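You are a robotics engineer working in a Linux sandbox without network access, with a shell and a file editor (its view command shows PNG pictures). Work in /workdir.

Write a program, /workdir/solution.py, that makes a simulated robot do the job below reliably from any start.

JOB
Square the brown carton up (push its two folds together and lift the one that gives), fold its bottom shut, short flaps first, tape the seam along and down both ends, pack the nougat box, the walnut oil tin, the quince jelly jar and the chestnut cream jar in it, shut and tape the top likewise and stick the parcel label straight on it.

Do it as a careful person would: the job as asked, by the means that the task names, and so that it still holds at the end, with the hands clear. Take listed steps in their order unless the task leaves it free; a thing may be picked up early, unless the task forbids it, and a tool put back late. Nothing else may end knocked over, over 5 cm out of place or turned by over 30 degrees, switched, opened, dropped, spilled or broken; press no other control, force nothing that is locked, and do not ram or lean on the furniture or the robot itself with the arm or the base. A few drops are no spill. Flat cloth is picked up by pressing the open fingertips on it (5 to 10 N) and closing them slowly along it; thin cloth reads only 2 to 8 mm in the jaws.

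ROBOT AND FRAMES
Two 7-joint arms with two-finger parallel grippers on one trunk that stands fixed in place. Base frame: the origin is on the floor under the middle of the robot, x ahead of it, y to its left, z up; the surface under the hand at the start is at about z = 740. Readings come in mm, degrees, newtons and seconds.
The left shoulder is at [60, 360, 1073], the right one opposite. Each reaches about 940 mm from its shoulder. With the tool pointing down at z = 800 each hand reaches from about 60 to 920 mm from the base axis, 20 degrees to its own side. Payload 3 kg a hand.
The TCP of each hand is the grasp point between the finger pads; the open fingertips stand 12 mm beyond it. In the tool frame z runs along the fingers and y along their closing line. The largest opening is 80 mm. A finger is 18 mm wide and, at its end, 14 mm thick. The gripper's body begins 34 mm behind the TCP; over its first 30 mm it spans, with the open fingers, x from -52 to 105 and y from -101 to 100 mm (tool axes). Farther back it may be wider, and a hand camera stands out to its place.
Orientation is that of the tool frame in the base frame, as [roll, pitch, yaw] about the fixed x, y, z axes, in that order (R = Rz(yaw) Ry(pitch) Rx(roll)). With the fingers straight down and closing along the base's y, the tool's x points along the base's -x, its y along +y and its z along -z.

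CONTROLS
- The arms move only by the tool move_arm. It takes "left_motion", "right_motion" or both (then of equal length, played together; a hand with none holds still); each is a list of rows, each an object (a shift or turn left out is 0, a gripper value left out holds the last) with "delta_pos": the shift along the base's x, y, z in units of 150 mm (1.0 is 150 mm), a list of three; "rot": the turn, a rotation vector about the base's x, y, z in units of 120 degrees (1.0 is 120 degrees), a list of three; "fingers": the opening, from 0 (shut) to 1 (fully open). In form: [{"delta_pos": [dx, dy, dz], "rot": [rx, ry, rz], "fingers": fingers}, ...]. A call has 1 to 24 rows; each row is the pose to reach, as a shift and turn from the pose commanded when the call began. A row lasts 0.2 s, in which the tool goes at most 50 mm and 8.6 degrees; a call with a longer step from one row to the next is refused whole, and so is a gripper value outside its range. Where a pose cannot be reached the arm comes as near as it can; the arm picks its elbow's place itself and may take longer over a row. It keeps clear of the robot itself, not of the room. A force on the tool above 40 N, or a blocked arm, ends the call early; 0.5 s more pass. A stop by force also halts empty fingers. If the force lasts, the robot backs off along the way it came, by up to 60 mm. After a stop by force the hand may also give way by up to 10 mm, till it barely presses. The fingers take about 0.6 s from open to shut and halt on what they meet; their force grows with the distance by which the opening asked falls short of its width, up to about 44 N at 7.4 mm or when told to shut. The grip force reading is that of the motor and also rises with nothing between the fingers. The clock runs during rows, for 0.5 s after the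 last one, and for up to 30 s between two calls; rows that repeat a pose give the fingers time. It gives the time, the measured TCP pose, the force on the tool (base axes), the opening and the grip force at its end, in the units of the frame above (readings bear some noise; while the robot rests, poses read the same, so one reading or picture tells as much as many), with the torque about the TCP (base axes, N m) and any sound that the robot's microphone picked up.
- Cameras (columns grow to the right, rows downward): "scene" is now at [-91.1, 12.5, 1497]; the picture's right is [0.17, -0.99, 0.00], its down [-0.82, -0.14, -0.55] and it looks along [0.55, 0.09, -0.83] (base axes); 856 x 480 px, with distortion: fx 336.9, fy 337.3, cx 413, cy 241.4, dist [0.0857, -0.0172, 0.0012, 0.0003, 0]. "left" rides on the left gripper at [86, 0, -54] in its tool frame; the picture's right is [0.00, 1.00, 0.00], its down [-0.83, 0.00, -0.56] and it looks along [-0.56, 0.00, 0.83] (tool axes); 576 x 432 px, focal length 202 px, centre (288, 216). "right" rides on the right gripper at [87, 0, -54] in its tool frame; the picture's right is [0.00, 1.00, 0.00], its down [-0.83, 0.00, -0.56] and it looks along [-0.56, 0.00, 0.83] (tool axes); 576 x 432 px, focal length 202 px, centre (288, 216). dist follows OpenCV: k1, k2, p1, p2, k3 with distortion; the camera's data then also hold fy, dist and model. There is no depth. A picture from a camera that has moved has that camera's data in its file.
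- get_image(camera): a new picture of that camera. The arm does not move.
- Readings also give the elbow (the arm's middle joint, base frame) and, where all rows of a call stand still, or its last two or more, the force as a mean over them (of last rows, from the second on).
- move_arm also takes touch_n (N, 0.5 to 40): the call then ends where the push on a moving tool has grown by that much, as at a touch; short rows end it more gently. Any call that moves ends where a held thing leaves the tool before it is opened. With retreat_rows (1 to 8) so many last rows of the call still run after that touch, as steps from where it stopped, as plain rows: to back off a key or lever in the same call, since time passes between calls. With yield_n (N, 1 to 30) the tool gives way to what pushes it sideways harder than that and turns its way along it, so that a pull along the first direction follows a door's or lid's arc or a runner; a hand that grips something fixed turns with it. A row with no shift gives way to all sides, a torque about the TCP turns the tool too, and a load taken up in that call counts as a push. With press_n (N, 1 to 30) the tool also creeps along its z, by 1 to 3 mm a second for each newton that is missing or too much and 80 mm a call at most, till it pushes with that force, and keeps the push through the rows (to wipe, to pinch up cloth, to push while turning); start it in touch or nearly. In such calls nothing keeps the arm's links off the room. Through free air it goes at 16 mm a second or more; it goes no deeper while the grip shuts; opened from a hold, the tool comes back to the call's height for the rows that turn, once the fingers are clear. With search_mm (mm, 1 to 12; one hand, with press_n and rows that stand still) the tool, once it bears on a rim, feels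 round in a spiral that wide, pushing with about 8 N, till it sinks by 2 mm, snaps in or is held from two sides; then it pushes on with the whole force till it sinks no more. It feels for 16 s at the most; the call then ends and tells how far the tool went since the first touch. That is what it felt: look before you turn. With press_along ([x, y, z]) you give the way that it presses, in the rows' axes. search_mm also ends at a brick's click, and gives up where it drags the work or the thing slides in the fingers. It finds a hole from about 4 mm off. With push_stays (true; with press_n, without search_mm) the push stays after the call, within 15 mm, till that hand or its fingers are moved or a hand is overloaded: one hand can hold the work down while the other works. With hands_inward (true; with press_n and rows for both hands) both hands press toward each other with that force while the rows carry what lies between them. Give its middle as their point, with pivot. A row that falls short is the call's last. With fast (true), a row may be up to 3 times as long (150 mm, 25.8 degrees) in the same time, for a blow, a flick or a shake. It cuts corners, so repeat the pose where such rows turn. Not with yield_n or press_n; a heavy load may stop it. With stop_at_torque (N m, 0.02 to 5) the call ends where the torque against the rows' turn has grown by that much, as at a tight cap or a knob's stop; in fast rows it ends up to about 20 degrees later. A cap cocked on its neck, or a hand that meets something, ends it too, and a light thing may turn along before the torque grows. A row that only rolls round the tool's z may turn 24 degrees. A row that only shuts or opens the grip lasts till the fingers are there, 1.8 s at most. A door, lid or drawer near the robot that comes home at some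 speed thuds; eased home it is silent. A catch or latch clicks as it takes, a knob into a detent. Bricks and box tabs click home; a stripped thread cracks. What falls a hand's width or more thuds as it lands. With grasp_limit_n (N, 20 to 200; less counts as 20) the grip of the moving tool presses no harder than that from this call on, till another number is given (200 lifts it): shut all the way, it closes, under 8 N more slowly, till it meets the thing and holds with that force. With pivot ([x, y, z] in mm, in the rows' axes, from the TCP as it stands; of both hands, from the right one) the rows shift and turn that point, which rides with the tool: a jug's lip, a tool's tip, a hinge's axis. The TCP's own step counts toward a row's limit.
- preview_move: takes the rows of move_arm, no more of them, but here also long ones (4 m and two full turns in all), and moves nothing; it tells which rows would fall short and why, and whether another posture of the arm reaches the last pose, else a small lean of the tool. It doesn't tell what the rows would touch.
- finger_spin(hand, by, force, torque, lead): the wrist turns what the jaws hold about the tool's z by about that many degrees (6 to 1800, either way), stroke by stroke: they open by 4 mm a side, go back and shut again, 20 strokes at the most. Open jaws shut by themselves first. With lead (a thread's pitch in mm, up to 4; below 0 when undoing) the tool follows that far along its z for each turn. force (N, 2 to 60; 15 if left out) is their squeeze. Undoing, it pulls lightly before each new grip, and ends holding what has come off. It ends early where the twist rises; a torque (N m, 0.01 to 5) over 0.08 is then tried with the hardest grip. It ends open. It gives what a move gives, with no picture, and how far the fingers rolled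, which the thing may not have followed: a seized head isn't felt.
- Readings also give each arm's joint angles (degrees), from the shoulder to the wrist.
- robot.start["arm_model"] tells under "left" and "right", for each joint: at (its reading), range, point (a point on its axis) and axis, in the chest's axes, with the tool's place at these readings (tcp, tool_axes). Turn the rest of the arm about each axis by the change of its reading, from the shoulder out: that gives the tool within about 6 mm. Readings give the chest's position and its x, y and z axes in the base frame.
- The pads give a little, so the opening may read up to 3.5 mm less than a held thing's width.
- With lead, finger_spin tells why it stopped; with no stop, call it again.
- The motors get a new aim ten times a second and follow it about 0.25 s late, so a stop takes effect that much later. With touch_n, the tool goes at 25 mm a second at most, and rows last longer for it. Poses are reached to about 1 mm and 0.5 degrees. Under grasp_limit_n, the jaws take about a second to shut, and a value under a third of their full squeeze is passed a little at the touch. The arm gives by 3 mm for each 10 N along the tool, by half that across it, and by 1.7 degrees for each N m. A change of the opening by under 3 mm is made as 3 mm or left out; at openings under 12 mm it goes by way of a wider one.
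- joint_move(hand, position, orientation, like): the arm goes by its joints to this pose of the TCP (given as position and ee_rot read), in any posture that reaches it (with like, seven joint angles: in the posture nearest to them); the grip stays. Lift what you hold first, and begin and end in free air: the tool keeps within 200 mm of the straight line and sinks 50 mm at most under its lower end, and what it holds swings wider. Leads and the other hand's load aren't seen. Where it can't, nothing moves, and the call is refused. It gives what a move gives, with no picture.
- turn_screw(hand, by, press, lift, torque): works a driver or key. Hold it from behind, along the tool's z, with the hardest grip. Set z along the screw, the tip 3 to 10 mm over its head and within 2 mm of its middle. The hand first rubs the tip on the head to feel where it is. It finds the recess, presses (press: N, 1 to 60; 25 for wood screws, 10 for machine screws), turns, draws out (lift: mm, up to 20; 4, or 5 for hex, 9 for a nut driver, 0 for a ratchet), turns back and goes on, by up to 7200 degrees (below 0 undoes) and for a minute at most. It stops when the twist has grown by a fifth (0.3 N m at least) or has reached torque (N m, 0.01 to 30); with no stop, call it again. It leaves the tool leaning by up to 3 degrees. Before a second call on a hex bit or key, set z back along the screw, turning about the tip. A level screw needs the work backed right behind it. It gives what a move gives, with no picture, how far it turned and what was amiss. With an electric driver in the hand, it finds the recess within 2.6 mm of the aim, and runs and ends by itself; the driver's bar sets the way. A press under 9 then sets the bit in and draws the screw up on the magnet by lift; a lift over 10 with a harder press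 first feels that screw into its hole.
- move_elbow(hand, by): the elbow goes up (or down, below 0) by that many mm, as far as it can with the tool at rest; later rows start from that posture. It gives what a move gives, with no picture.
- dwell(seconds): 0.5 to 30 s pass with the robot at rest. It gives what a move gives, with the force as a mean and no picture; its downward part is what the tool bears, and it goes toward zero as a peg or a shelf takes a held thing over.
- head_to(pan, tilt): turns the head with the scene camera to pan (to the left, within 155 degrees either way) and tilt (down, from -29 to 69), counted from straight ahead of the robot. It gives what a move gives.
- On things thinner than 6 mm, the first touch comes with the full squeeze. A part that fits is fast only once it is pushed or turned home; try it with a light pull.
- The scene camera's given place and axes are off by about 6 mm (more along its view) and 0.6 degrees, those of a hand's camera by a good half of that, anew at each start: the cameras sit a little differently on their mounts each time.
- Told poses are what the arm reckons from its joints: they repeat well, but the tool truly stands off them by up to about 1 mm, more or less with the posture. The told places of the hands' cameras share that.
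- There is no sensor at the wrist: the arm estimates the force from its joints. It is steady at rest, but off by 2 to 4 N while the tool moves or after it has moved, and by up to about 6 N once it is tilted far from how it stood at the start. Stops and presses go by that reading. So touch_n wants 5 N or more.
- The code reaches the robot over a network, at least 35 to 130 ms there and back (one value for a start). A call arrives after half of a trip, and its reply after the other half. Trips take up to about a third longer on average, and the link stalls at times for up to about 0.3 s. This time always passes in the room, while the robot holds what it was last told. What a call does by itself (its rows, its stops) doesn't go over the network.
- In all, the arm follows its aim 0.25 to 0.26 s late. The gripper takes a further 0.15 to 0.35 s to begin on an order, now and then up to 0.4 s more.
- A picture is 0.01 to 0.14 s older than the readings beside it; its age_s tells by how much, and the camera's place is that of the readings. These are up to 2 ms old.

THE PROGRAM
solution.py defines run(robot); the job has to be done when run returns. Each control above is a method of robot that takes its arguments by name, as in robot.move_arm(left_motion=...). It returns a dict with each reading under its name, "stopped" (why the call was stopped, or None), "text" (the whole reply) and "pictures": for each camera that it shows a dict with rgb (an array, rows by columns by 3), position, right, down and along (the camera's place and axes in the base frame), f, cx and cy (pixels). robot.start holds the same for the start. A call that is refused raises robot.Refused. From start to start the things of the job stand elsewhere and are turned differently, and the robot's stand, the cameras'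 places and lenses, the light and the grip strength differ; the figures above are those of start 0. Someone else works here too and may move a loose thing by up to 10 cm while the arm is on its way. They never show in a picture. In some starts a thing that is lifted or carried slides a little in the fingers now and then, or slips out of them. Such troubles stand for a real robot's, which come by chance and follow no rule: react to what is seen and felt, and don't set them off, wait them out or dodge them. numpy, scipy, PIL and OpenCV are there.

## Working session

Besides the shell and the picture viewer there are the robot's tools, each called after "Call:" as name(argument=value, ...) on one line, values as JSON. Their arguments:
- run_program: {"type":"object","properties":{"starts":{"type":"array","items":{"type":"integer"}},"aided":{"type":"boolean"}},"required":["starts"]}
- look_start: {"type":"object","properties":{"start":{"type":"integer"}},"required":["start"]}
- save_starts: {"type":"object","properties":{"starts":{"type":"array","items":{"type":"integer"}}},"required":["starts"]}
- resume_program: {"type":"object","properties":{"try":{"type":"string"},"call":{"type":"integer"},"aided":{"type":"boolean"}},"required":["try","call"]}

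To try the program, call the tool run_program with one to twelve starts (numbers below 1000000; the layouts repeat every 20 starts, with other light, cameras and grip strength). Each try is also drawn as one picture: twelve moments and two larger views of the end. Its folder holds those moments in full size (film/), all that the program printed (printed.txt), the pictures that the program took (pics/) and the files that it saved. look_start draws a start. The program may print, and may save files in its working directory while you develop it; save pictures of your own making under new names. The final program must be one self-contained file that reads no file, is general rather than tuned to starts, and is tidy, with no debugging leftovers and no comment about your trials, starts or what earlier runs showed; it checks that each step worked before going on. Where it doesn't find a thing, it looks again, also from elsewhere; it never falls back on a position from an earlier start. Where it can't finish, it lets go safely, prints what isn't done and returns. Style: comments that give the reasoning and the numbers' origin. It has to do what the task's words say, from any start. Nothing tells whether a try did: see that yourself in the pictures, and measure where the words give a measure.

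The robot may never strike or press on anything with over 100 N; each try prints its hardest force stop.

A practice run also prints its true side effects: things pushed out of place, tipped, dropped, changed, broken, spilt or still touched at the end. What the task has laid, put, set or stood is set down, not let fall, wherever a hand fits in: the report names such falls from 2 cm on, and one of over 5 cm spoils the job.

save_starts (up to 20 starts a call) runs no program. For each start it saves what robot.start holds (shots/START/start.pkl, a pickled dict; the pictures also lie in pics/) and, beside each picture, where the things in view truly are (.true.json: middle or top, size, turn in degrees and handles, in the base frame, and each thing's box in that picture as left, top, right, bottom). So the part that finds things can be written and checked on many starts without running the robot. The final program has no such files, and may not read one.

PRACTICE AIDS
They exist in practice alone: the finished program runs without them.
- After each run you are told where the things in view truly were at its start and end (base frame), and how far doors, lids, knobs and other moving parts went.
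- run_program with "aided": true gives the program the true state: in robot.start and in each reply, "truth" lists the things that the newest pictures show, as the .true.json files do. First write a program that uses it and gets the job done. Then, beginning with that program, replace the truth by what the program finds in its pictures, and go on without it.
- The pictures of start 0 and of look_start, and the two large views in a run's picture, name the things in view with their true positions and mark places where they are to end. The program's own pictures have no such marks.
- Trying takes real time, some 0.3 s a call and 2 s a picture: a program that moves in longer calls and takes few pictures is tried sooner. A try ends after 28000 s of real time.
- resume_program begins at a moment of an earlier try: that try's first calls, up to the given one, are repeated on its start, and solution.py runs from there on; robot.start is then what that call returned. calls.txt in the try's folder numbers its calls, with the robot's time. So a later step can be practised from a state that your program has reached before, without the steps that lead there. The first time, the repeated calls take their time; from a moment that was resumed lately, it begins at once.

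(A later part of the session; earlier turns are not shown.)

Call:
run_program(starts=[100,101,102,103,104,105,106,107,112,114,115,119])

```text
start 100: the program ran to its end; ended at 2078 s after 1116 calls; force stops 0; side effects: none; picture: runs/110_start100/film.png
truly, at the start (base frame, mm): brown carton middle [420.0, -57.0, 742.0], turned -92.0 degrees; nougat box middle [260.0, 105.0, 757.0], turned -107.0 degrees; brown carton inside top [376.0, -56.0, 818.0], turned -92.0 degrees; walnut oil tin middle [510.0, 254.0, 773.0], turned -23.0 degrees; quince jelly jar middle [346.0, 102.0, 771.0], turned 167.0 degrees; chestnut cream jar middle [334.0, 205.0, 771.0], turned 157.0 degrees; parcel label middle [468.0, 135.0, 815.0], turned -79.0 degrees; leaflet middle [712.0, -142.0, 873.0], turned -91.0 degrees; brown carton back top flap middle [504.0, -210.0, 751.0], turned to 0.0 degrees (shut 90.0, open 0.0); brown carton back wall middle [416.0, -207.0, 751.0], turned to 178.0 degrees (shut 90.0, open 0.0); brown carton front top flap middle [509.0, -60.0, 742.0], turned to 0.0 degrees (shut 90.0, open 0.0); brown carton left top flap middle [506.0, -25.0, 748.0], turned to 0.0 degrees (shut 90.0, open 0.0); label feeder middle [506.0, 142.0, 777.0], turned -79.0 degrees; red tape gun middle [402.0, -414.0, 769.0], turned 13.0 degrees; brown carton left wall middle [421.0, -22.0, 748.0], turned to 2.0 degrees (shut 90.0, open 0.0); brown carton back bottom flap middle [327.0, -204.0, 751.0], turned to 0.0 degrees (shut 90.0, open 0.0)
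truly, at the end (base frame, mm): brown carton middle [498.0, -147.0, 792.0], turned -58.0 degrees; parcel label middle [401.0, -205.0, 845.0], turned -148.0 degrees; red tape gun middle [403.0, -414.0, 769.0], turned 13.0 degrees
truly, parts that move: brown carton back top flap turns from 90 (shut) to 0 (open) degrees: 0 at the start, -96.3 to 90 on the way, 89.9 at the end; brown carton back wall turns from 90 (shut) to 0 (open) degrees: 178 at the start, 47.6 to 178 on the way, 90.3 at the end; brown carton front top flap turns from 90 (shut) to 0 (open) degrees: 0 at the start, -92 to 90 on the way, 89.9 at the end; brown carton left top flap turns from 90 (shut) to 0 (open) degrees: 0 at the start, -17.1 to 110.6 on the way, 89.7 at the end; brown carton left wall turns from 90 (shut) to 0 (open) degrees: 2 at the start, 2 to 132.4 on the way, 89.7 at the end; brown carton back bottom flap turns from 90 (shut) to 0 (open) degrees: 0 at the start, -2.4 to 90.2 on the way, 90 at the end; brown carton right wall turns from 90 (shut) to 0 (open) degrees: 2 at the start, 2 to 132.4 on the way, 89.7 at the end; brown carton front bottom flap turns from 90 (shut) to 0 (open) degrees: 0 at the start, -1.1 to 90.1 on the way, 90 at the end

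start 101: the program ran to its end; ended at 2232 s after 1253 calls; force stops 0; side effects: none; picture: runs/110_start101/film.png
truly, at the start (base frame, mm): brown carton middle [409.0, -202.0, 742.0], turned -98.0 degrees; nougat box middle [369.0, 122.0, 757.0], turned 90.0 degrees; brown carton inside top [365.0, -196.0, 818.0], turned -98.0 degrees; walnut oil tin middle [412.0, -15.0, 773.0], turned 83.0 degrees; quince jelly jar middle [268.0, 227.0, 771.0], turned 79.0 degrees; chestnut cream jar middle [279.0, 25.0, 771.0], turned -78.0 degrees; parcel label middle [446.0, 129.0, 815.0], turned -78.0 degrees; label feeder middle [484.0, 137.0, 777.0], turned -78.0 degrees; leaflet middle [663.0, -262.0, 873.0], turned -104.0 degrees; brown carton back top flap middle [477.0, -363.0, 751.0], turned to 0.0 degrees (shut 90.0, open 0.0); brown carton back wall middle [389.0, -351.0, 751.0], turned to 178.0 degrees (shut 90.0, open 0.0); brown carton front top flap middle [497.0, -215.0, 742.0], turned to 0.0 degrees (shut 90.0, open 0.0); brown carton left top flap middle [498.0, -179.0, 748.0], turned to 0.0 degrees (shut 90.0, open 0.0); brown carton left wall middle [414.0, -168.0, 748.0], turned to 2.0 degrees (shut 90.0, open 0.0); brown carton back bottom flap middle [301.0, -338.0, 751.0], turned to 0.0 degrees (shut 90.0, open 0.0); brown carton front bottom flap middle [321.0, -190.0, 742.0], turned to 0.0 degrees (shut 90.0, open 0.0)
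truly, at the end (base frame, mm): brown carton middle [419.0, -74.0, 792.0], turned -55.0 degrees; parcel label middle [390.0, -98.0, 845.0], turned -145.0 degrees; red tape gun middle [402.0, -621.0, 769.0], turned 13.0 degrees
truly, parts that move: brown carton back top flap turns from 90 (shut) to 0 (open) degrees: 0 at the start, -98.5 to 90.1 on the way, 90 at the end; brown carton back wall turns from 90 (shut) to 0 (open) degrees: 178 at the start, 47.6 to 178 on the way, 90.3 at the end; brown carton front top flap turns from 90 (shut) to 0 (open) degrees: 0 at the start, -92 to 90.3 on the way, 90.1 at the end; brown carton left top flap turns from 90 (shut) to 0 (open) degrees: 0 at the start, -17.7 to 110.5 on the way, 89.7 at the end; brown carton left wall turns from 90 (shut) to 0 (open) degrees: 2 at the start, 2 to 132.4 on the way, 89.7 at the end; brown carton back bottom flap turns from 90 (shut) to 0 (open) degrees: 0 at the start, -1.9 to 90.1 on the way, 90 at the end; brown carton front bottom flap turns from 90 (shut) to 0 (open) degrees: 0 at the start, -0.8 to 90.3 on the way, 90 at the end; brown carton left bottom flap turns from 90 (shut) to 0 (open) degrees: 0 at the start, 0 to 105.6 on the way, 89.7 at the end
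While working with the tape gun: stopped in row 8 (right hand): the held thing left the tool; the commanded pose is now the measured one
While working with the tape gun: stopped in row 7 (right hand): the held thing left the tool; the commanded pose is now the measured one

start 102: the program ran to its end; ended at 2058 s after 1102 calls; force stops 0; side effects: none; picture: runs/110_start102/film.png
truly, at the start (base frame, mm): brown carton middle [383.0, -120.0, 742.0], turned -69.0 degrees; nougat box middle [454.0, 354.0, 757.0], turned 41.0 degrees; brown carton inside top [341.0, -136.0, 818.0], turned -69.0 degrees; walnut oil tin middle [437.0, 119.0, 773.0], turned 15.0 degrees; quince jelly jar middle [351.0, 124.0, 771.0], turned 138.0 degrees; chestnut cream jar middle [348.0, 247.0, 771.0], turned -177.0 degrees; parcel label middle [564.0, 139.0, 815.0], turned -75.0 degrees; leaflet middle [814.0, -179.0, 873.0], turned -87.0 degrees; label feeder middle [601.0, 149.0, 777.0], turned -75.0 degrees; brown carton back top flap middle [519.0, -228.0, 751.0], turned to 0.0 degrees (shut 90.0, open 0.0); brown carton back wall middle [436.0, -260.0, 751.0], turned to 178.0 degrees (shut 90.0, open 0.0); red tape gun middle [475.0, -437.0, 769.0], turned 16.0 degrees; brown carton front top flap middle [465.0, -88.0, 742.0], turned to 0.0 degrees (shut 90.0, open 0.0); brown carton left top flap middle [449.0, -57.0, 748.0], turned to 0.0 degrees (shut 90.0, open 0.0); brown carton back bottom flap middle [353.0, -292.0, 751.0], turned to 0.0 degrees (shut 90.0, open 0.0); brown carton left wall middle [370.0, -87.0, 748.0], turned to 2.0 degrees (shut 90.0, open 0.0)
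truly, at the end (base frame, mm): brown carton middle [537.0, -140.0, 792.0], turned -55.0 degrees; parcel label middle [444.0, -204.0, 845.0], turned -145.0 degrees; red tape gun middle [475.0, -435.0, 769.0], turned 16.0 degrees
truly, parts that move: brown carton back top flap turns from 90 (shut) to 0 (open) degrees: 0 at the start, -95.7 to 90.1 on the way, 89.9 at the end; brown carton back wall turns from 90 (shut) to 0 (open) degrees: 178 at the start, 47.8 to 178 on the way, 90.2 at the end; brown carton front top flap turns from 90 (shut) to 0 (open) degrees: 0 at the start, -91.5 to 90 on the way, 89.9 at the end; brown carton left top flap turns from 90 (shut) to 0 (open) degrees: 0 at the start, -16.7 to 110.5 on the way, 89.7 at the end; brown carton back bottom flap turns from 90 (shut) to 0 (open) degrees: 0 at the start, -1.5 to 90.3 on the way, 90 at the end; brown carton left wall turns from 90 (shut) to 0 (open) degrees: 2 at the start, 2 to 132.2 on the way, 89.8 at the end; brown carton right bottom flap turns from 90 (shut) to 0 (open) degrees: -0 at the start, -0 to 109.8 on the way, 89.7 at the end; brown carton front bottom flap turns from 90 (shut) to 0 (open) degrees: 0 at the start, -1.4 to 90.3 on the way, 90 at the end

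start 103: the program ran to its end; ended at 1421 s after 792 calls; force stops 0; side effects: none; picture: runs/110_start103/film.png
truly, at the start (base frame, mm): brown carton middle [559.0, -110.0, 742.0], turned -111.0 degrees; nougat box middle [510.0, 194.0, 757.0], turned 128.0 degrees; brown carton inside top [518.0, -94.0, 818.0], turned -111.0 degrees; walnut oil tin middle [547.0, 72.0, 773.0], turned -87.0 degrees; quince jelly jar middle [422.0, 58.0, 771.0], turned -117.0 degrees; chestnut cream jar middle [396.0, 141.0, 771.0], turned -4.0 degrees; parcel label middle [637.0, 147.0, 815.0], turned -115.0 degrees; brown carton back bottom flap middle [422.0, -217.0, 751.0], turned to 0.0 degrees (shut 90.0, open 0.0); brown carton back wall middle [504.0, -250.0, 751.0], turned to 178.0 degrees (shut 90.0, open 0.0); brown carton front bottom flap middle [477.0, -78.0, 742.0], turned to 0.0 degrees (shut 90.0, open 0.0); brown carton left bottom flap middle [493.0, -46.0, 748.0], turned to 0.0 degrees (shut 90.0, open 0.0); brown carton left wall middle [572.0, -77.0, 748.0], turned to 2.0 degrees (shut 90.0, open 0.0); brown carton back top flap middle [587.0, -282.0, 751.0], turned to 0.0 degrees (shut 90.0, open 0.0); label feeder middle [672.0, 131.0, 777.0], turned -115.0 degrees; brown carton front top flap middle [642.0, -143.0, 742.0], turned to 0.0 degrees (shut 90.0, open 0.0); brown carton left top flap middle [651.0, -108.0, 748.0], turned to 0.0 degrees (shut 90.0, open 0.0)
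truly, at the end (base frame, mm): brown carton middle [541.0, -137.0, 866.0], turned 122.0 degrees; nougat box middle [510.0, 194.0, 757.0], turned 128.0 degrees; brown carton inside top [476.0, -177.0, 911.0], turned 122.0 degrees; walnut oil tin middle [547.0, 72.0, 773.0], turned -87.0 degrees; quince jelly jar middle [422.0, 58.0, 771.0], turned -117.0 degrees; chestnut cream jar middle [396.0, 141.0, 771.0], turned -4.0 degrees; parcel label middle [637.0, 147.0, 815.0], turned -115.0 degrees; red tape gun middle [583.0, -508.0, 769.0], turned 2.0 degrees
truly, parts that move: brown carton back bottom flap turns from 90 (shut) to 0 (open) degrees: 0 at the start, -2.7 to 89.9 on the way, 89.9 at the end; brown carton back wall turns from 90 (shut) to 0 (open) degrees: 178 at the start, 47.6 to 178 on the way, 90.2 at the end; brown carton front bottom flap turns from 90 (shut) to 0 (open) degrees: 0 at the start, -1.3 to 90.3 on the way, 89.8 at the end; brown carton left bottom flap turns from 90 (shut) to 0 (open) degrees: 0 at the start, -0.1 to 109 on the way, 89.7 at the end; brown carton left wall turns from 90 (shut) to 0 (open) degrees: 2 at the start, 2 to 132.4 on the way, 89.8 at the end; brown carton back top flap turns from 90 (shut) to 0 (open) degrees: 0 at the start, -0.3 to 2.3 on the way, 1.3 at the end; brown carton front top flap turns from 90 (shut) to 0 (open) degrees: 0 at the start, -0.3 to 6.6 on the way, 0.2 at the end; brown carton left top flap turns from 90 (shut) to 0 (open) degrees: 0 at the start, 0 to 0 on the way, 0 at the end
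While working with the tape gun: the tape gun does not sit in the hand as it should
While working with the tape gun: the tape gun does not sit in the hand as it should
While working with the tape gun: the tape gun does not sit in the hand as it should
While working with the tape gun: the tape gun does not sit in the hand as it should
While working with the tape gun: the tape gun does not sit in the hand as it should
While working with the tape gun: the tape gun does not sit in the hand as it should
Stopped: could not tape the seam. Not done: tape the bottom; turn the carton over; pack the goods; fold the top; tape the top; stick the label on.
While working with the tape gun: the tape gun is not where it seemed to be

start 104: the program ran to its end; ended at 2519 s after 1309 calls; force stops 0; side effects: none; picture: runs/110_start104/film.png
truly, at the start (base frame, mm): nougat box middle [411.0, 174.0, 757.0], turned -61.0 degrees; brown carton inside top [340.0, -75.0, 818.0], turned -90.0 degrees; walnut oil tin middle [371.0, 79.0, 773.0], turned -101.0 degrees; quince jelly jar middle [264.0, 184.0, 771.0], turned 156.0 degrees; chestnut cream jar middle [355.0, 313.0, 771.0], turned -39.0 degrees; parcel label middle [493.0, 160.0, 815.0], turned -90.0 degrees; leaflet middle [734.0, -150.0, 873.0], turned -90.0 degrees; label feeder middle [531.0, 160.0, 777.0], turned -90.0 degrees; brown carton back top flap middle [474.0, -225.0, 751.0], turned to 0.0 degrees (shut 90.0, open 0.0); brown carton front top flap middle [474.0, -75.0, 742.0], turned to 0.0 degrees (shut 90.0, open 0.0); brown carton left top flap middle [470.0, -40.0, 748.0], turned to 0.0 degrees (shut 90.0, open 0.0); brown carton back wall middle [385.0, -225.0, 751.0],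 turned to 178.0 degrees (shut 90.0, open 0.0); brown carton left wall middle [385.0, -40.0, 748.0], turned to 2.0 degrees (shut 90.0, open 0.0); brown carton back bottom flap middle [296.0, -225.0, 751.0], turned to 0.0 degrees (shut 90.0, open 0.0); brown carton front bottom flap middle [296.0, -75.0, 742.0], turned to 0.0 degrees (shut 90.0, open 0.0); brown carton left bottom flap middle [300.0, -40.0, 748.0], turned to 0.0 degrees (shut 90.0, open 0.0)
truly, at the end (base frame, mm): brown carton middle [519.0, -142.0, 792.0], turned -55.0 degrees; parcel label middle [426.0, -204.0, 845.0], turned -146.0 degrees; red tape gun middle [413.0, -476.0, 769.0], turned 10.0 degrees
truly, parts that move: brown carton back top flap turns from 90 (shut) to 0 (open) degrees: 0 at the start, -98.1 to 90.1 on the way, 90 at the end; brown carton front top flap turns from 90 (shut) to 0 (open) degrees: 0 at the start, -93.5 to 90.1 on the way, 89.9 at the end; brown carton left top flap turns from 90 (shut) to 0 (open) degrees: 0 at the start, -16.5 to 109.7 on the way, 89.7 at the end; brown carton back wall turns from 90 (shut) to 0 (open) degrees: 178 at the start, 47.9 to 178 on the way, 90.2 at the end; brown carton left wall turns from 90 (shut) to 0 (open) degrees: 2 at the start, 2 to 132.1 on the way, 89.8 at the end; brown carton back bottom flap turns from 90 (shut) to 0 (open) degrees: 0 at the start, -0.8 to 90 on the way, 90 at the end; brown carton front bottom flap turns from 90 (shut) to 0 (open) degrees: 0 at the start, -2.7 to 90 on the way, 90 at the end; brown carton left bottom flap turns from 90 (shut) to 0 (open) degrees: 0 at the start, 0 to 109.5 on the way, 89.7 at the end
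While trying to pack the chestnut cream jar: the chestnut cream jar has slipped from the fingers
While working with the tape gun: stopped in row 24 (right hand): the held thing left the tool; the commanded pose is now the measured one
While working with the tape gun: stopped in row 13 (right hand): the held thing left the tool; the commanded pose is now the measured one

start 105: the program ran to its end; ended at 2465 s after 1305 calls; force stops 0; side effects: none; picture: runs/110_start105/film.png
truly, at the start (base frame, mm): brown carton middle [389.0, -236.0, 742.0], turned -78.0 degrees; nougat box middle [380.0, 33.0, 757.0], turned 178.0 degrees; brown carton inside top [345.0, -246.0, 818.0], turned -78.0 degrees; walnut oil tin middle [429.0, -63.0, 773.0], turned 1.0 degrees; quince jelly jar middle [284.0, 11.0, 771.0], turned -72.0 degrees; chestnut cream jar middle [342.0, 148.0, 771.0], turned 40.0 degrees; parcel label middle [542.0, 18.0, 815.0], turned -68.0 degrees; label feeder middle [577.0, 32.0, 777.0], turned -68.0 degrees; brown carton back top flap middle [506.0, -365.0, 751.0], turned to 0.0 degrees (shut 90.0, open 0.0); leaflet middle [717.0, -340.0, 873.0], turned -93.0 degrees; brown carton back wall middle [420.0, -383.0, 751.0], turned to 178.0 degrees (shut 90.0, open 0.0); brown carton front top flap middle [475.0, -218.0, 742.0], turned to 0.0 degrees (shut 90.0, open 0.0); brown carton back bottom flap middle [333.0, -401.0, 751.0], turned to 0.0 degrees (shut 90.0, open 0.0); red tape gun middle [427.0, -587.0, 769.0], turned 25.0 degrees; brown carton left top flap middle [464.0, -184.0, 748.0], turned to 0.0 degrees (shut 90.0, open 0.0); brown carton left wall middle [381.0, -202.0, 748.0], turned to 2.0 degrees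 (shut 90.0, open 0.0)
truly, at the end (base frame, mm): brown carton middle [475.0, -219.0, 792.0], turned -84.0 degrees; parcel label middle [362.0, -232.0, 845.0], turned -174.0 degrees; red tape gun middle [428.0, -586.0, 769.0], turned 26.0 degrees; brown carton right top flap middle [406.0, -301.0, 839.0], turned to 89.7 degrees (shut 90.0, open 0.0); brown carton right wall middle [410.0, -339.0, 792.0], turned to 89.8 degrees (shut 90.0, open 0.0)
truly, parts that move: brown carton back top flap turns from 90 (shut) to 0 (open) degrees: 0 at the start, -98.7 to 90 on the way, 89.9 at the end; brown carton back wall turns from 90 (shut) to 0 (open) degrees: 178 at the start, 47.8 to 178 on the way, 90.2 at the end; brown carton front top flap turns from 90 (shut) to 0 (open) degrees: 0 at the start, -91.4 to 90.1 on the way, 89.9 at the end; brown carton back bottom flap turns from 90 (shut) to 0 (open) degrees: 0 at the start, -1.6 to 90.1 on the way, 90 at the end; brown carton left top flap turns from 90 (shut) to 0 (open) degrees: 0 at the start, -20.1 to 110.2 on the way, 89.7 at the end; brown carton left wall turns from 90 (shut) to 0 (open) degrees: 2 at the start, 2 to 132.2 on the way, 89.8 at the end; brown carton front bottom flap turns from 90 (shut) to 0 (open) degrees: 0 at the start, -1.5 to 90.1 on the way, 90 at the end; brown carton left bottom flap turns from 90 (shut) to 0 (open) degrees: 0 at the start, -0.1 to 109.7 on the way, 89.7 at the end
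While working with the tape gun: stopped in row 8 (right hand): the held thing left the tool; the commanded pose is now the measured one

start 106: the program ran to its end; ended at 2323 s after 1232 calls; force stops 0; side effects: none; picture: runs/110_start106/film.png
truly, at the start (base frame, mm): brown carton middle [485.0, -125.0, 742.0], turned -90.0 degrees; nougat box middle [549.0, 222.0, 757.0], turned -14.0 degrees; brown carton inside top [440.0, -125.0, 818.0], turned -90.0 degrees; walnut oil tin middle [487.0, 105.0, 773.0], turned -118.0 degrees; quince jelly jar middle [373.0, 29.0, 771.0], turned -16.0 degrees; chestnut cream jar middle [436.0, 193.0, 771.0], turned 61.0 degrees; parcel label middle [593.0, 110.0, 815.0], turned -90.0 degrees; leaflet middle [834.0, -200.0, 873.0], turned -90.0 degrees; label feeder middle [631.0, 110.0, 777.0], turned -90.0 degrees; brown carton back top flap middle [574.0, -275.0, 751.0], turned to 0.0 degrees (shut 90.0, open 0.0); brown carton front top flap middle [574.0, -125.0, 742.0], turned to 0.0 degrees (shut 90.0, open 0.0); brown carton left top flap middle [570.0, -90.0, 748.0], turned to 0.0 degrees (shut 90.0, open 0.0); brown carton back wall middle [485.0, -275.0, 751.0], turned to 178.0 degrees (shut 90.0, open 0.0); brown carton left wall middle [485.0, -90.0, 748.0], turned to 2.0 degrees (shut 90.0, open 0.0); brown carton back bottom flap middle [396.0, -275.0, 751.0], turned to 0.0 degrees (shut 90.0, open 0.0)
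truly, at the end (base frame, mm): brown carton middle [540.0, -138.0, 792.0], turned -54.0 degrees; parcel label middle [448.0, -200.0, 845.0], turned -145.0 degrees; red tape gun middle [515.0, -525.0, 769.0], turned 10.0 degrees
truly, parts that move: brown carton back top flap turns from 90 (shut) to 0 (open) degrees: 0 at the start, -95.8 to 90 on the way, 89.9 at the end; brown carton front top flap turns from 90 (shut) to 0 (open) degrees: 0 at the start, -92.3 to 89.8 on the way, 89.7 at the end; brown carton left top flap turns from 90 (shut) to 0 (open) degrees: 0 at the start, -16.2 to 109.6 on the way, 89.7 at the end; brown carton back wall turns from 90 (shut) to 0 (open) degrees: 178 at the start, 48.2 to 178 on the way, 90.3 at the end; brown carton left wall turns from 90 (shut) to 0 (open) degrees: 2 at the start, 2 to 131.8 on the way, 89.7 at the end; brown carton back bottom flap turns from 90 (shut) to 0 (open) degrees: 0 at the start, -2 to 90.3 on the way, 90 at the end; brown carton right wall turns from 90 (shut) to 0 (open) degrees: 2 at the start, 2 to 131.8 on the way, 89.7 at the end; brown carton front bottom flap turns from 90 (shut) to 0 (open) degrees: 0 at the start, -1.5 to 90 on the way, 90 at the end

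start 107: the program ran to its end; ended at 2281 s after 1207 calls; force stops 0; side effects: none; picture: runs/110_start107/film.png
truly, at the start (base frame, mm): nougat box middle [330.0, 257.0, 757.0], turned 119.0 degrees; brown carton inside top [381.0, -130.0, 818.0], turned -64.0 degrees; walnut oil tin middle [427.0, 104.0, 773.0], turned -80.0 degrees; quince jelly jar middle [328.0, 80.0, 771.0], turned 30.0 degrees; chestnut cream jar middle [431.0, 268.0, 771.0], turned 85.0 degrees; parcel label middle [550.0, 133.0, 815.0], turned -82.0 degrees; label feeder middle [587.0, 139.0, 777.0], turned -82.0 degrees; leaflet middle [792.0, -160.0, 873.0], turned -83.0 degrees; brown carton back top flap middle [567.0, -207.0, 751.0], turned to 0.0 degrees (shut 90.0, open 0.0); brown carton back wall middle [487.0, -245.0, 751.0], turned to 178.0 degrees (shut 90.0, open 0.0); brown carton back bottom flap middle [407.0, -284.0, 751.0], turned to 0.0 degrees (shut 90.0, open 0.0); red tape gun middle [491.0, -509.0, 769.0], turned 32.0 degrees; brown carton front top flap middle [501.0, -72.0, 742.0], turned to 0.0 degrees (shut 90.0, open 0.0); brown carton left top flap middle [483.0, -42.0, 748.0], turned to 0.0 degrees (shut 90.0, open 0.0)
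truly, at the end (base frame, mm): brown carton middle [530.0, -142.0, 792.0], turned -56.0 degrees; parcel label middle [434.0, -201.0, 845.0], turned -146.0 degrees; red tape gun middle [491.0, -509.0, 769.0], turned 32.0 degrees
truly, parts that move: brown carton back top flap turns from 90 (shut) to 0 (open) degrees: 0 at the start, -93.3 to 90.1 on the way, 90 at the end; brown carton back wall turns from 90 (shut) to 0 (open) degrees: 178 at the start, 48.1 to 178 on the way, 90.3 at the end; brown carton back bottom flap turns from 90 (shut) to 0 (open) degrees: 0 at the start, -0.5 to 90.1 on the way, 90 at the end; brown carton front top flap turns from 90 (shut) to 0 (open) degrees: 0 at the start, -92 to 90.3 on the way, 90 at the end; brown carton left top flap turns from 90 (shut) to 0 (open) degrees: 0 at the start, -17.9 to 110.1 on the way, 89.7 at the end; brown carton left wall turns from 90 (shut) to 0 (open) degrees: 2 at the start, 2 to 131.9 on the way, 89.7 at the end; brown carton front bottom flap turns from 90 (shut) to 0 (open) degrees: 0 at the start, -2.9 to 90.1 on the way, 90 at the end; brown carton left bottom flap turns from 90 (shut) to 0 (open) degrees: 0 at the start, 0 to 109.5 on the way, 89.7 at the end
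While working with the tape gun: stopped in row 11 (right hand): the held thing left the tool; the commanded pose is now the measured one

start 112: the program ran to its end; ended at 2148 s after 1171 calls; force stops 0; side effects: none; picture: runs/110_start112/film.png
truly, at the start (base frame, mm): nougat box middle [301.0, 184.0, 757.0], turned 35.0 degrees; brown carton inside top [312.0, -66.0, 818.0], turned -91.0 degrees; walnut oil tin middle [491.0, 358.0, 773.0], turned 97.0 degrees; quince jelly jar middle [284.0, 272.0, 771.0], turned -173.0 degrees; chestnut cream jar middle [343.0, 407.0, 771.0], turned -53.0 degrees; parcel label middle [393.0, 175.0, 815.0], turned -95.0 degrees; brown carton left top flap middle [442.0, -33.0, 748.0], turned to 0.0 degrees (shut 90.0, open 0.0); brown carton front top flap middle [445.0, -68.0, 742.0], turned to 0.0 degrees (shut 90.0, open 0.0); brown carton left wall middle [357.0, -32.0, 748.0], turned to 2.0 degrees (shut 90.0, open 0.0); brown carton back top flap middle [444.0, -218.0, 751.0], turned to 0.0 degrees (shut 90.0, open 0.0); brown carton back wall middle [355.0, -217.0, 751.0], turned to 178.0 degrees (shut 90.0, open 0.0); label feeder middle [431.0, 171.0, 777.0], turned -95.0 degrees; brown carton left bottom flap middle [272.0, -31.0, 748.0], turned to 0.0 degrees (shut 90.0, open 0.0); brown carton front bottom flap middle [267.0, -66.0, 742.0], turned to 0.0 degrees (shut 90.0, open 0.0); brown carton back bottom flap middle [266.0, -216.0, 751.0], turned to 0.0 degrees (shut 90.0, open 0.0); leaflet middle [806.0, 18.0, 873.0], turned -94.0 degrees
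truly, at the end (base frame, mm): brown carton middle [539.0, -139.0, 792.0], turned -55.0 degrees; parcel label middle [444.0, -201.0, 845.0], turned -145.0 degrees; red tape gun middle [445.0, -456.0, 769.0], turned 15.0 degrees
truly, parts that move: brown carton left top flap turns from 90 (shut) to 0 (open) degrees: 0 at the start, -16.5 to 110.4 on the way, 89.7 at the end; brown carton front top flap turns from 90 (shut) to 0 (open) degrees: 0 at the start, -92 to 90 on the way, 89.9 at the end; brown carton left wall turns from 90 (shut) to 0 (open) degrees: 2 at the start, 2 to 132.5 on the way, 89.7 at the end; brown carton back top flap turns from 90 (shut) to 0 (open) degrees: 0 at the start, -95.7 to 90.1 on the way, 89.9 at the end; brown carton back wall turns from 90 (shut) to 0 (open) degrees: 178 at the start, 47.5 to 178 on the way, 90.3 at the end; brown carton left bottom flap turns from 90 (shut) to 0 (open) degrees: 0 at the start, -0.1 to 109.9 on the way, 89.7 at the end; brown carton front bottom flap turns from 90 (shut) to 0 (open) degrees: 0 at the start, -1.5 to 90 on the way, 90 at the end; brown carton back bottom flap turns from 90 (shut) to 0 (open) degrees: 0 at the start, -2.5 to 90.2 on the way, 89.9 at the end
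While working with the tape gun: the tape gun is not where it seemed to be

start 114: the program ran to its end; ended at 1992 s after 1021 calls; force stops 0; side effects: pc chestnut on the floor; pc chestnut was dropped, not set down; picture: runs/110_start114/film.png
truly, at the start (base frame, mm): nougat box middle [349.0, 55.0, 757.0], turned 97.0 degrees; brown carton inside top [340.0, -175.0, 818.0], turned -90.0 degrees; walnut oil tin middle [287.0, 76.0, 773.0], turned 100.0 degrees; quince jelly jar middle [496.0, 162.0, 771.0], turned -3.0 degrees; chestnut cream jar middle [259.0, 161.0, 771.0], turned 148.0 degrees; parcel label middle [493.0, 60.0, 815.0], turned -90.0 degrees; leaflet middle [734.0, -250.0, 873.0], turned -90.0 degrees; label feeder middle [531.0, 60.0, 777.0], turned -90.0 degrees; brown carton back top flap middle [474.0, -325.0, 751.0], turned to 0.0 degrees (shut 90.0, open 0.0); brown carton front top flap middle [474.0, -175.0, 742.0], turned to 0.0 degrees (shut 90.0, open 0.0); brown carton left top flap middle [470.0, -140.0, 748.0], turned to 0.0 degrees (shut 90.0, open 0.0); brown carton back wall middle [385.0, -325.0, 751.0], turned to 178.0 degrees (shut 90.0, open 0.0); brown carton left wall middle [385.0, -140.0, 748.0], turned to 2.0 degrees (shut 90.0, open 0.0)
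truly, at the end (base frame, mm): brown carton middle [402.0, -348.0, 792.0], turned 90.0 degrees; nougat box middle [449.0, -348.0, 760.0], turned 0.0 degrees; brown carton inside top [479.0, -348.0, 748.0], turned 90.0 degrees; walnut oil tin middle [527.0, -346.0, 777.0], turned 91.0 degrees; quince jelly jar middle [482.0, -294.0, 778.0], turned -7.0 degrees; chestnut cream jar middle [489.0, 160.0, 26.0], turned 13.0 degrees; parcel label middle [493.0, 60.0, 815.0], turned -90.0 degrees; brown carton left top flap middle [480.0, -463.0, 877.0], turned to -5.7 degrees (shut 90.0, open 0.0); red tape gun middle [414.0, -576.0, 769.0], turned 10.0 degrees; brown carton front top flap middle [375.0, -348.0, 870.0], turned to -44.7 degrees (shut 90.0, open 0.0); brown carton left wall middle [480.0, -459.0, 792.0], turned to 89.8 degrees (shut 90.0, open 0.0); brown carton back top flap middle [585.0, -347.0, 868.0], turned to -48.5 degrees (shut 90.0, open 0.0); brown carton left bottom flap middle [479.0, -421.0, 745.0], turned to 89.7 degrees (shut 90.0, open 0.0)
truly, parts that move: brown carton back top flap turns from 90 (shut) to 0 (open) degrees: 0 at the start, -98.3 to 2.2 on the way, -48.5 at the end; brown carton front top flap turns from 90 (shut) to 0 (open) degrees: 0 at the start, -91 to 6.6 on the way, -44.7 at the end; brown carton left top flap turns from 90 (shut) to 0 (open) degrees: 0 at the start, -20.6 to 0.1 on the way, -5.7 at the end; brown carton back wall turns from 90 (shut) to 0 (open) degrees: 178 at the start, 47.7 to 178 on the way, 90.2 at the end; brown carton left wall turns from 90 (shut) to 0 (open) degrees: 2 at the start, 2 to 132.3 on the way, 89.8 at the end; brown carton back bottom flap turns from 90 (shut) to 0 (open)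 degrees: 0 at the start, -0.4 to 90.1 on the way, 90 at the end; brown carton right wall turns from 90 (shut) to 0 (open) degrees: 2 at the start, 2 to 132.3 on the way, 89.8 at the end; brown carton front bottom flap turns from 90 (shut) to 0 (open) degrees: 0 at the start, -2.8 to 90 on the way, 90 at the end
While trying to pack the chestnut cream jar: the chestnut cream jar has slipped from the fingers
While trying to pack the chestnut cream jar: the chestnut cream jar is nowhere to be seen
While trying to pack the chestnut cream jar: the chestnut cream jar is nowhere to be seen
While trying to pack the chestnut cream jar: the chestnut cream jar is nowhere to be seen
While trying to pack the chestnut cream jar: the chestnut cream jar is nowhere to be seen
While trying to pack the chestnut cream jar: the chestnut cream jar is nowhere to be seen
While trying to pack the chestnut cream jar: the chestnut cream jar is nowhere to be seen
While trying to pack the chestnut cream jar: the chestnut cream jar is nowhere to be seen
While trying to pack the chestnut cream jar: the chestnut cream jar is nowhere to be seen
Stopped: could not pack the chestnut cream jar. Not done: pack the goods; fold the top; tape the top; stick the label on.

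start 115: the program ran to its end; ended at 1819 s after 1053 calls; force stops 0; side effects: none; picture: runs/110_start115/film.png
truly, at the start (base frame, mm): brown carton middle [488.0, -181.0, 742.0], turned -96.0 degrees; nougat box middle [538.0, 51.0, 757.0], turned -99.0 degrees; brown carton inside top [444.0, -176.0, 818.0], turned -96.0 degrees; walnut oil tin middle [598.0, 160.0, 773.0], turned -86.0 degrees; quince jelly jar middle [450.0, 1.0, 771.0], turned -47.0 degrees; chestnut cream jar middle [445.0, 171.0, 771.0], turned 69.0 degrees; parcel label middle [646.0, 21.0, 815.0], turned -65.0 degrees; brown carton back wall middle [472.0, -330.0, 751.0], turned to 178.0 degrees (shut 90.0, open 0.0); brown carton back top flap middle [561.0, -339.0, 751.0], turned to 0.0 degrees (shut 90.0, open 0.0); brown carton back bottom flap middle [384.0, -320.0, 751.0], turned to 0.0 degrees (shut 90.0, open 0.0); brown carton front top flap middle [577.0, -190.0, 742.0], turned to 0.0 degrees (shut 90.0, open 0.0); brown carton left wall middle [492.0, -146.0, 748.0], turned to 2.0 degrees (shut 90.0, open 0.0); brown carton front bottom flap middle [400.0, -171.0, 742.0], turned to 0.0 degrees (shut 90.0, open 0.0); brown carton left top flap middle [577.0, -155.0, 748.0], turned to 0.0 degrees (shut 90.0, open 0.0); brown carton left bottom flap middle [408.0, -137.0, 748.0], turned to 0.0 degrees (shut 90.0, open 0.0); label feeder middle [680.0, 37.0, 777.0], turned -65.0 degrees
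truly, at the end (base frame, mm): brown carton middle [414.0, -198.0, 792.0], turned 90.0 degrees; nougat box middle [539.0, 260.0, 757.0], turned -99.0 degrees; brown carton inside top [490.0, -199.0, 748.0], turned 90.0 degrees; walnut oil tin middle [598.0, 160.0, 773.0], turned -86.0 degrees; quince jelly jar middle [675.0, -244.0, 771.0], turned -46.0 degrees; chestnut cream jar middle [445.0, 171.0, 771.0], turned 69.0 degrees; parcel label middle [646.0, 21.0, 815.0], turned -65.0 degrees; brown carton left top flap middle [490.0, -313.0, 877.0], turned to -3.9 degrees (shut 90.0, open 0.0); red tape gun middle [593.0, -614.0, 769.0], turned -8.0 degrees
truly, parts that move: brown carton back wall turns from 90 (shut) to 0 (open) degrees: 178 at the start, 47.8 to 178 on the way, 90.2 at the end; brown carton back top flap turns from 90 (shut) to 0 (open) degrees: 0 at the start, -95.9 to 2.8 on the way, -47.3 at the end; brown carton back bottom flap turns from 90 (shut) to 0 (open) degrees: 0 at the start, -3.7 to 90.3 on the way, 90 at the end; brown carton front top flap turns from 90 (shut) to 0 (open) degrees: 0 at the start, -93 to 6.4 on the way, -45.5 at the end; brown carton left wall turns from 90 (shut) to 0 (open) degrees: 2 at the start, 2 to 132.2 on the way, 89.8 at the end; brown carton front bottom flap turns from 90 (shut) to 0 (open) degrees: 0 at the start, -1.4 to 90.3 on the way, 90 at the end; brown carton left top flap turns from 90 (shut) to 0 (open) degrees: 0 at the start, -17.2 to 0.7 on the way, -3.9 at the end; brown carton left bottom flap turns from 90 (shut) to 0 (open) degrees: 0 at the start, -0.1 to 109.9 on the way, 89.7 at the end
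While trying to pack the nougat box: the quince jelly jar is nowhere to be seen
While trying to pack the nougat box: the quince jelly jar is nowhere to be seen
While trying to pack the nougat box: the quince jelly jar is nowhere to be seen
While trying to pack the nougat box: the quince jelly jar is nowhere to be seen
While trying to pack the nougat box: the quince jelly jar is nowhere to be seen
While trying to pack the nougat box: the quince jelly jar is nowhere to be seen
While trying to pack the nougat box: the quince jelly jar is nowhere to be seen
While trying to pack the nougat box: the quince jelly jar is nowhere to be seen
While trying to pack the nougat box: the quince jelly jar is nowhere to be seen
Stopped: could not pack the nougat box. Not done: pack the goods; fold the top; tape the top; stick the label on.

start 119: the program ran to its end; ended at 1206 s after 624 calls; force stops 0; side effects: none; picture: runs/110_start119/film.png
truly, at the start (base frame, mm): brown carton middle [682.0, -180.0, 742.0], turned -85.0 degrees; nougat box middle [628.0, 192.0, 757.0], turned -124.0 degrees; brown carton inside top [638.0, -184.0, 818.0], turned -85.0 degrees; walnut oil tin middle [710.0, -11.0, 773.0], turned 135.0 degrees; quince jelly jar middle [561.0, 6.0, 771.0], turned -175.0 degrees; chestnut cream jar middle [623.0, 78.0, 771.0], turned 85.0 degrees; parcel label middle [737.0, 149.0, 815.0], turned -97.0 degrees; brown carton back bottom flap middle [607.0, -337.0, 751.0], turned to 0.0 degrees (shut 90.0, open 0.0); label feeder middle [774.0, 144.0, 777.0], turned -97.0 degrees; brown carton front bottom flap middle [594.0, -188.0, 742.0], turned to 0.0 degrees (shut 90.0, open 0.0); brown carton back wall middle [696.0,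 -329.0, 751.0], turned to 178.0 degrees (shut 90.0, open 0.0); brown carton left bottom flap middle [594.0, -152.0, 748.0], turned to 0.0 degrees (shut 90.0, open 0.0); brown carton left wall middle [679.0, -145.0, 748.0], turned to 2.0 degrees (shut 90.0, open 0.0); brown carton back top flap middle [784.0, -321.0, 751.0], turned to 0.0 degrees (shut 90.0, open 0.0); brown carton front top flap middle [771.0, -172.0, 742.0], turned to 0.0 degrees (shut 90.0, open 0.0); brown carton left top flap middle [764.0, -137.0, 748.0], turned to 0.0 degrees (shut 90.0, open 0.0)
truly, at the end (base frame, mm): brown carton middle [472.0, -127.0, 860.0], turned -109.0 degrees; nougat box middle [628.0, 192.0, 757.0], turned -124.0 degrees; brown carton inside top [542.0, -151.0, 909.0], turned -109.0 degrees; walnut oil tin middle [669.0, 289.0, 773.0], turned 136.0 degrees; quince jelly jar middle [563.0, 266.0, 771.0], turned -175.0 degrees; chestnut cream jar middle [584.0, 358.0, 771.0], turned 84.0 degrees; parcel label middle [737.0, 149.0, 815.0], turned -97.0 degrees
truly, parts that move: brown carton back bottom flap turns from 90 (shut) to 0 (open) degrees: 0 at the start, -0.4 to 90.1 on the way, 90 at the end; brown carton front bottom flap turns from 90 (shut) to 0 (open) degrees: 0 at the start, -2 to 89.7 on the way, 89.6 at the end; brown carton back wall turns from 90 (shut) to 0 (open) degrees: 178 at the start, 48 to 178 on the way, 90.3 at the end; brown carton left bottom flap turns from 90 (shut) to 0 (open) degrees: 0 at the start, -0.1 to 110.2 on the way, 89.7 at the end; brown carton left wall turns from 90 (shut) to 0 (open) degrees: 2 at the start, 2 to 132 on the way, 89.7 at the end; brown carton back top flap turns from 90 (shut) to 0 (open) degrees: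 0 at the start, 0 to 2.5 on the way, 0.9 at the end; brown carton front top flap turns from 90 (shut) to 0 (open) degrees: 0 at the start, -0.2 to 6.6 on the way, 0.2 at the end; brown carton left top flap turns from 90 (shut) to 0 (open) degrees: 0 at the start, 0 to 0 on the way, 0 at the end
While trying to tape the seam: left hand out of reach, approached as far as the arm can: row 5 (row 5: the arm would meet the other arm; short by 18.0 mm and 1.0 degrees)
While trying to tape the seam: left hand out of reach, approached as far as the arm can: row 5 (row 5: the arm would meet the other arm; short by 18.0 mm and 1.0 degrees)
While trying to tape the seam: left hand out of reach, approached as far as the arm can: row 5 (row 5: the arm would meet the other arm; short by 18.0 mm and 1.0 degrees)
While trying to tape the seam: left hand out of reach, approached as far as the arm can: row 5 (row 5: the arm would meet the other arm; short by 16.0 mm and 1.0 degrees)
While trying to tape the seam: left hand out of reach, approached as far as the arm can: row 5 (row 5: the arm would meet the other arm; short by 16.0 mm and 1.0 degrees)
While trying to tape the seam: the left arm finds no way to this step
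While trying to tape the seam: the left arm finds no way to this step
While trying to tape the seam: the left arm finds no way to this step
Stopped: could not tape the seam. Not done: tape the bottom; turn the carton over; pack the goods; fold the top; tape the top; stick the label on.
```

```bash
cd /workdir; cp solution.py dev/clean_110.py; ls runs/110_start103/ ; ls runs/110_start103/pics | wc -l; ls runs/110_start103/pics | grep png | sed -n '40,110p' | tr '\n' ' '; cat runs/110_start103/pics/$(ls runs/110_start103/pics | grep right.json | sed -n 30p) | head -c 900
```

```text
calls.txt
film
film.png
pics
printed.txt
solution.py
292
281_left.png 283_right.png 303_scene.png 305_left.png 307_right.png 318_right.png 322_right.png 326_right.png 343_right.png 359_right.png 374_right.png 379_scene.png 381_left.png 383_right.png 387_scene.png 389_left.png 391_right.png 407_scene.png 409_left.png 411_right.png 427_scene.png 429_left.png 431_right.png 447_scene.png 449_left.png 451_right.png 461_right.png 465_right.png 470_right.png 484_right.png 486_scene.png 491_right.png 496_scene.png 498_left.png 500_right.png 504_scene.png 506_left.png 508_right.png 518_right.png 522_right.png 526_right.png 542_right.png 544_scene.png 549_right.png 554_scene.png 556_left.png 558_right.png 562_scene.png 564_left.png 566_right.png 577_right.png 581_right.png 585_right.png 600_right.png 602_scene.png 607_right.png 612_scene.png 614_left.png 616_right.png 620_scene.png 622_left.png 624_right.png 634_right.png 638_right.png 642_right.png 657_right.png 659_scene.png 664_right.png 669_scene.png 671_left.png 673_right.png {"position": [480.9, -767.1, 856.6], "right": [-0.2295, 0.9733, -0.0003], "down": [0.9603, 0.2264, 0.1631], "along": [0.1589, 0.0372, -0.9866], "f": 201.7, "cx": 288.0, "cy":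 216.0, "age_s": 0.112}
```

```bash
cd /workdir; cat > dev/mont.py <<'EOF'
import sys,glob,cv2,numpy as np
run=sys.argv[1]; w=int(sys.argv[2]); cols=int(sys.argv[3]); ims=[]
for n in sys.argv[4:]:
    p=glob.glob('/workdir/runs/%s/%s'%(run,n if '/' in n else 'pics/%03d_*.png'%int(n)))[0]
    im=cv2.resize(cv2.imread(p),(w,w*3//4),interpolation=cv2.INTER_AREA); cv2.putText(im,p.split('/')[-1],(2,14),0,.5,(0,255,255)); ims.append(im)
while len(ims)%cols and len(ims)>cols: ims.append(ims[0]*0)
cv2.imwrite('/workdir/v/a.png',np.vstack([np.hstack(ims[i:i+cols]) for i in range(0,len(ims),cols)]))
EOF
python3 dev/mont.py 110_start103 440 4 318 322 326 343 461 465 470 518 522 526 577 585
```

```text
(no output)
```

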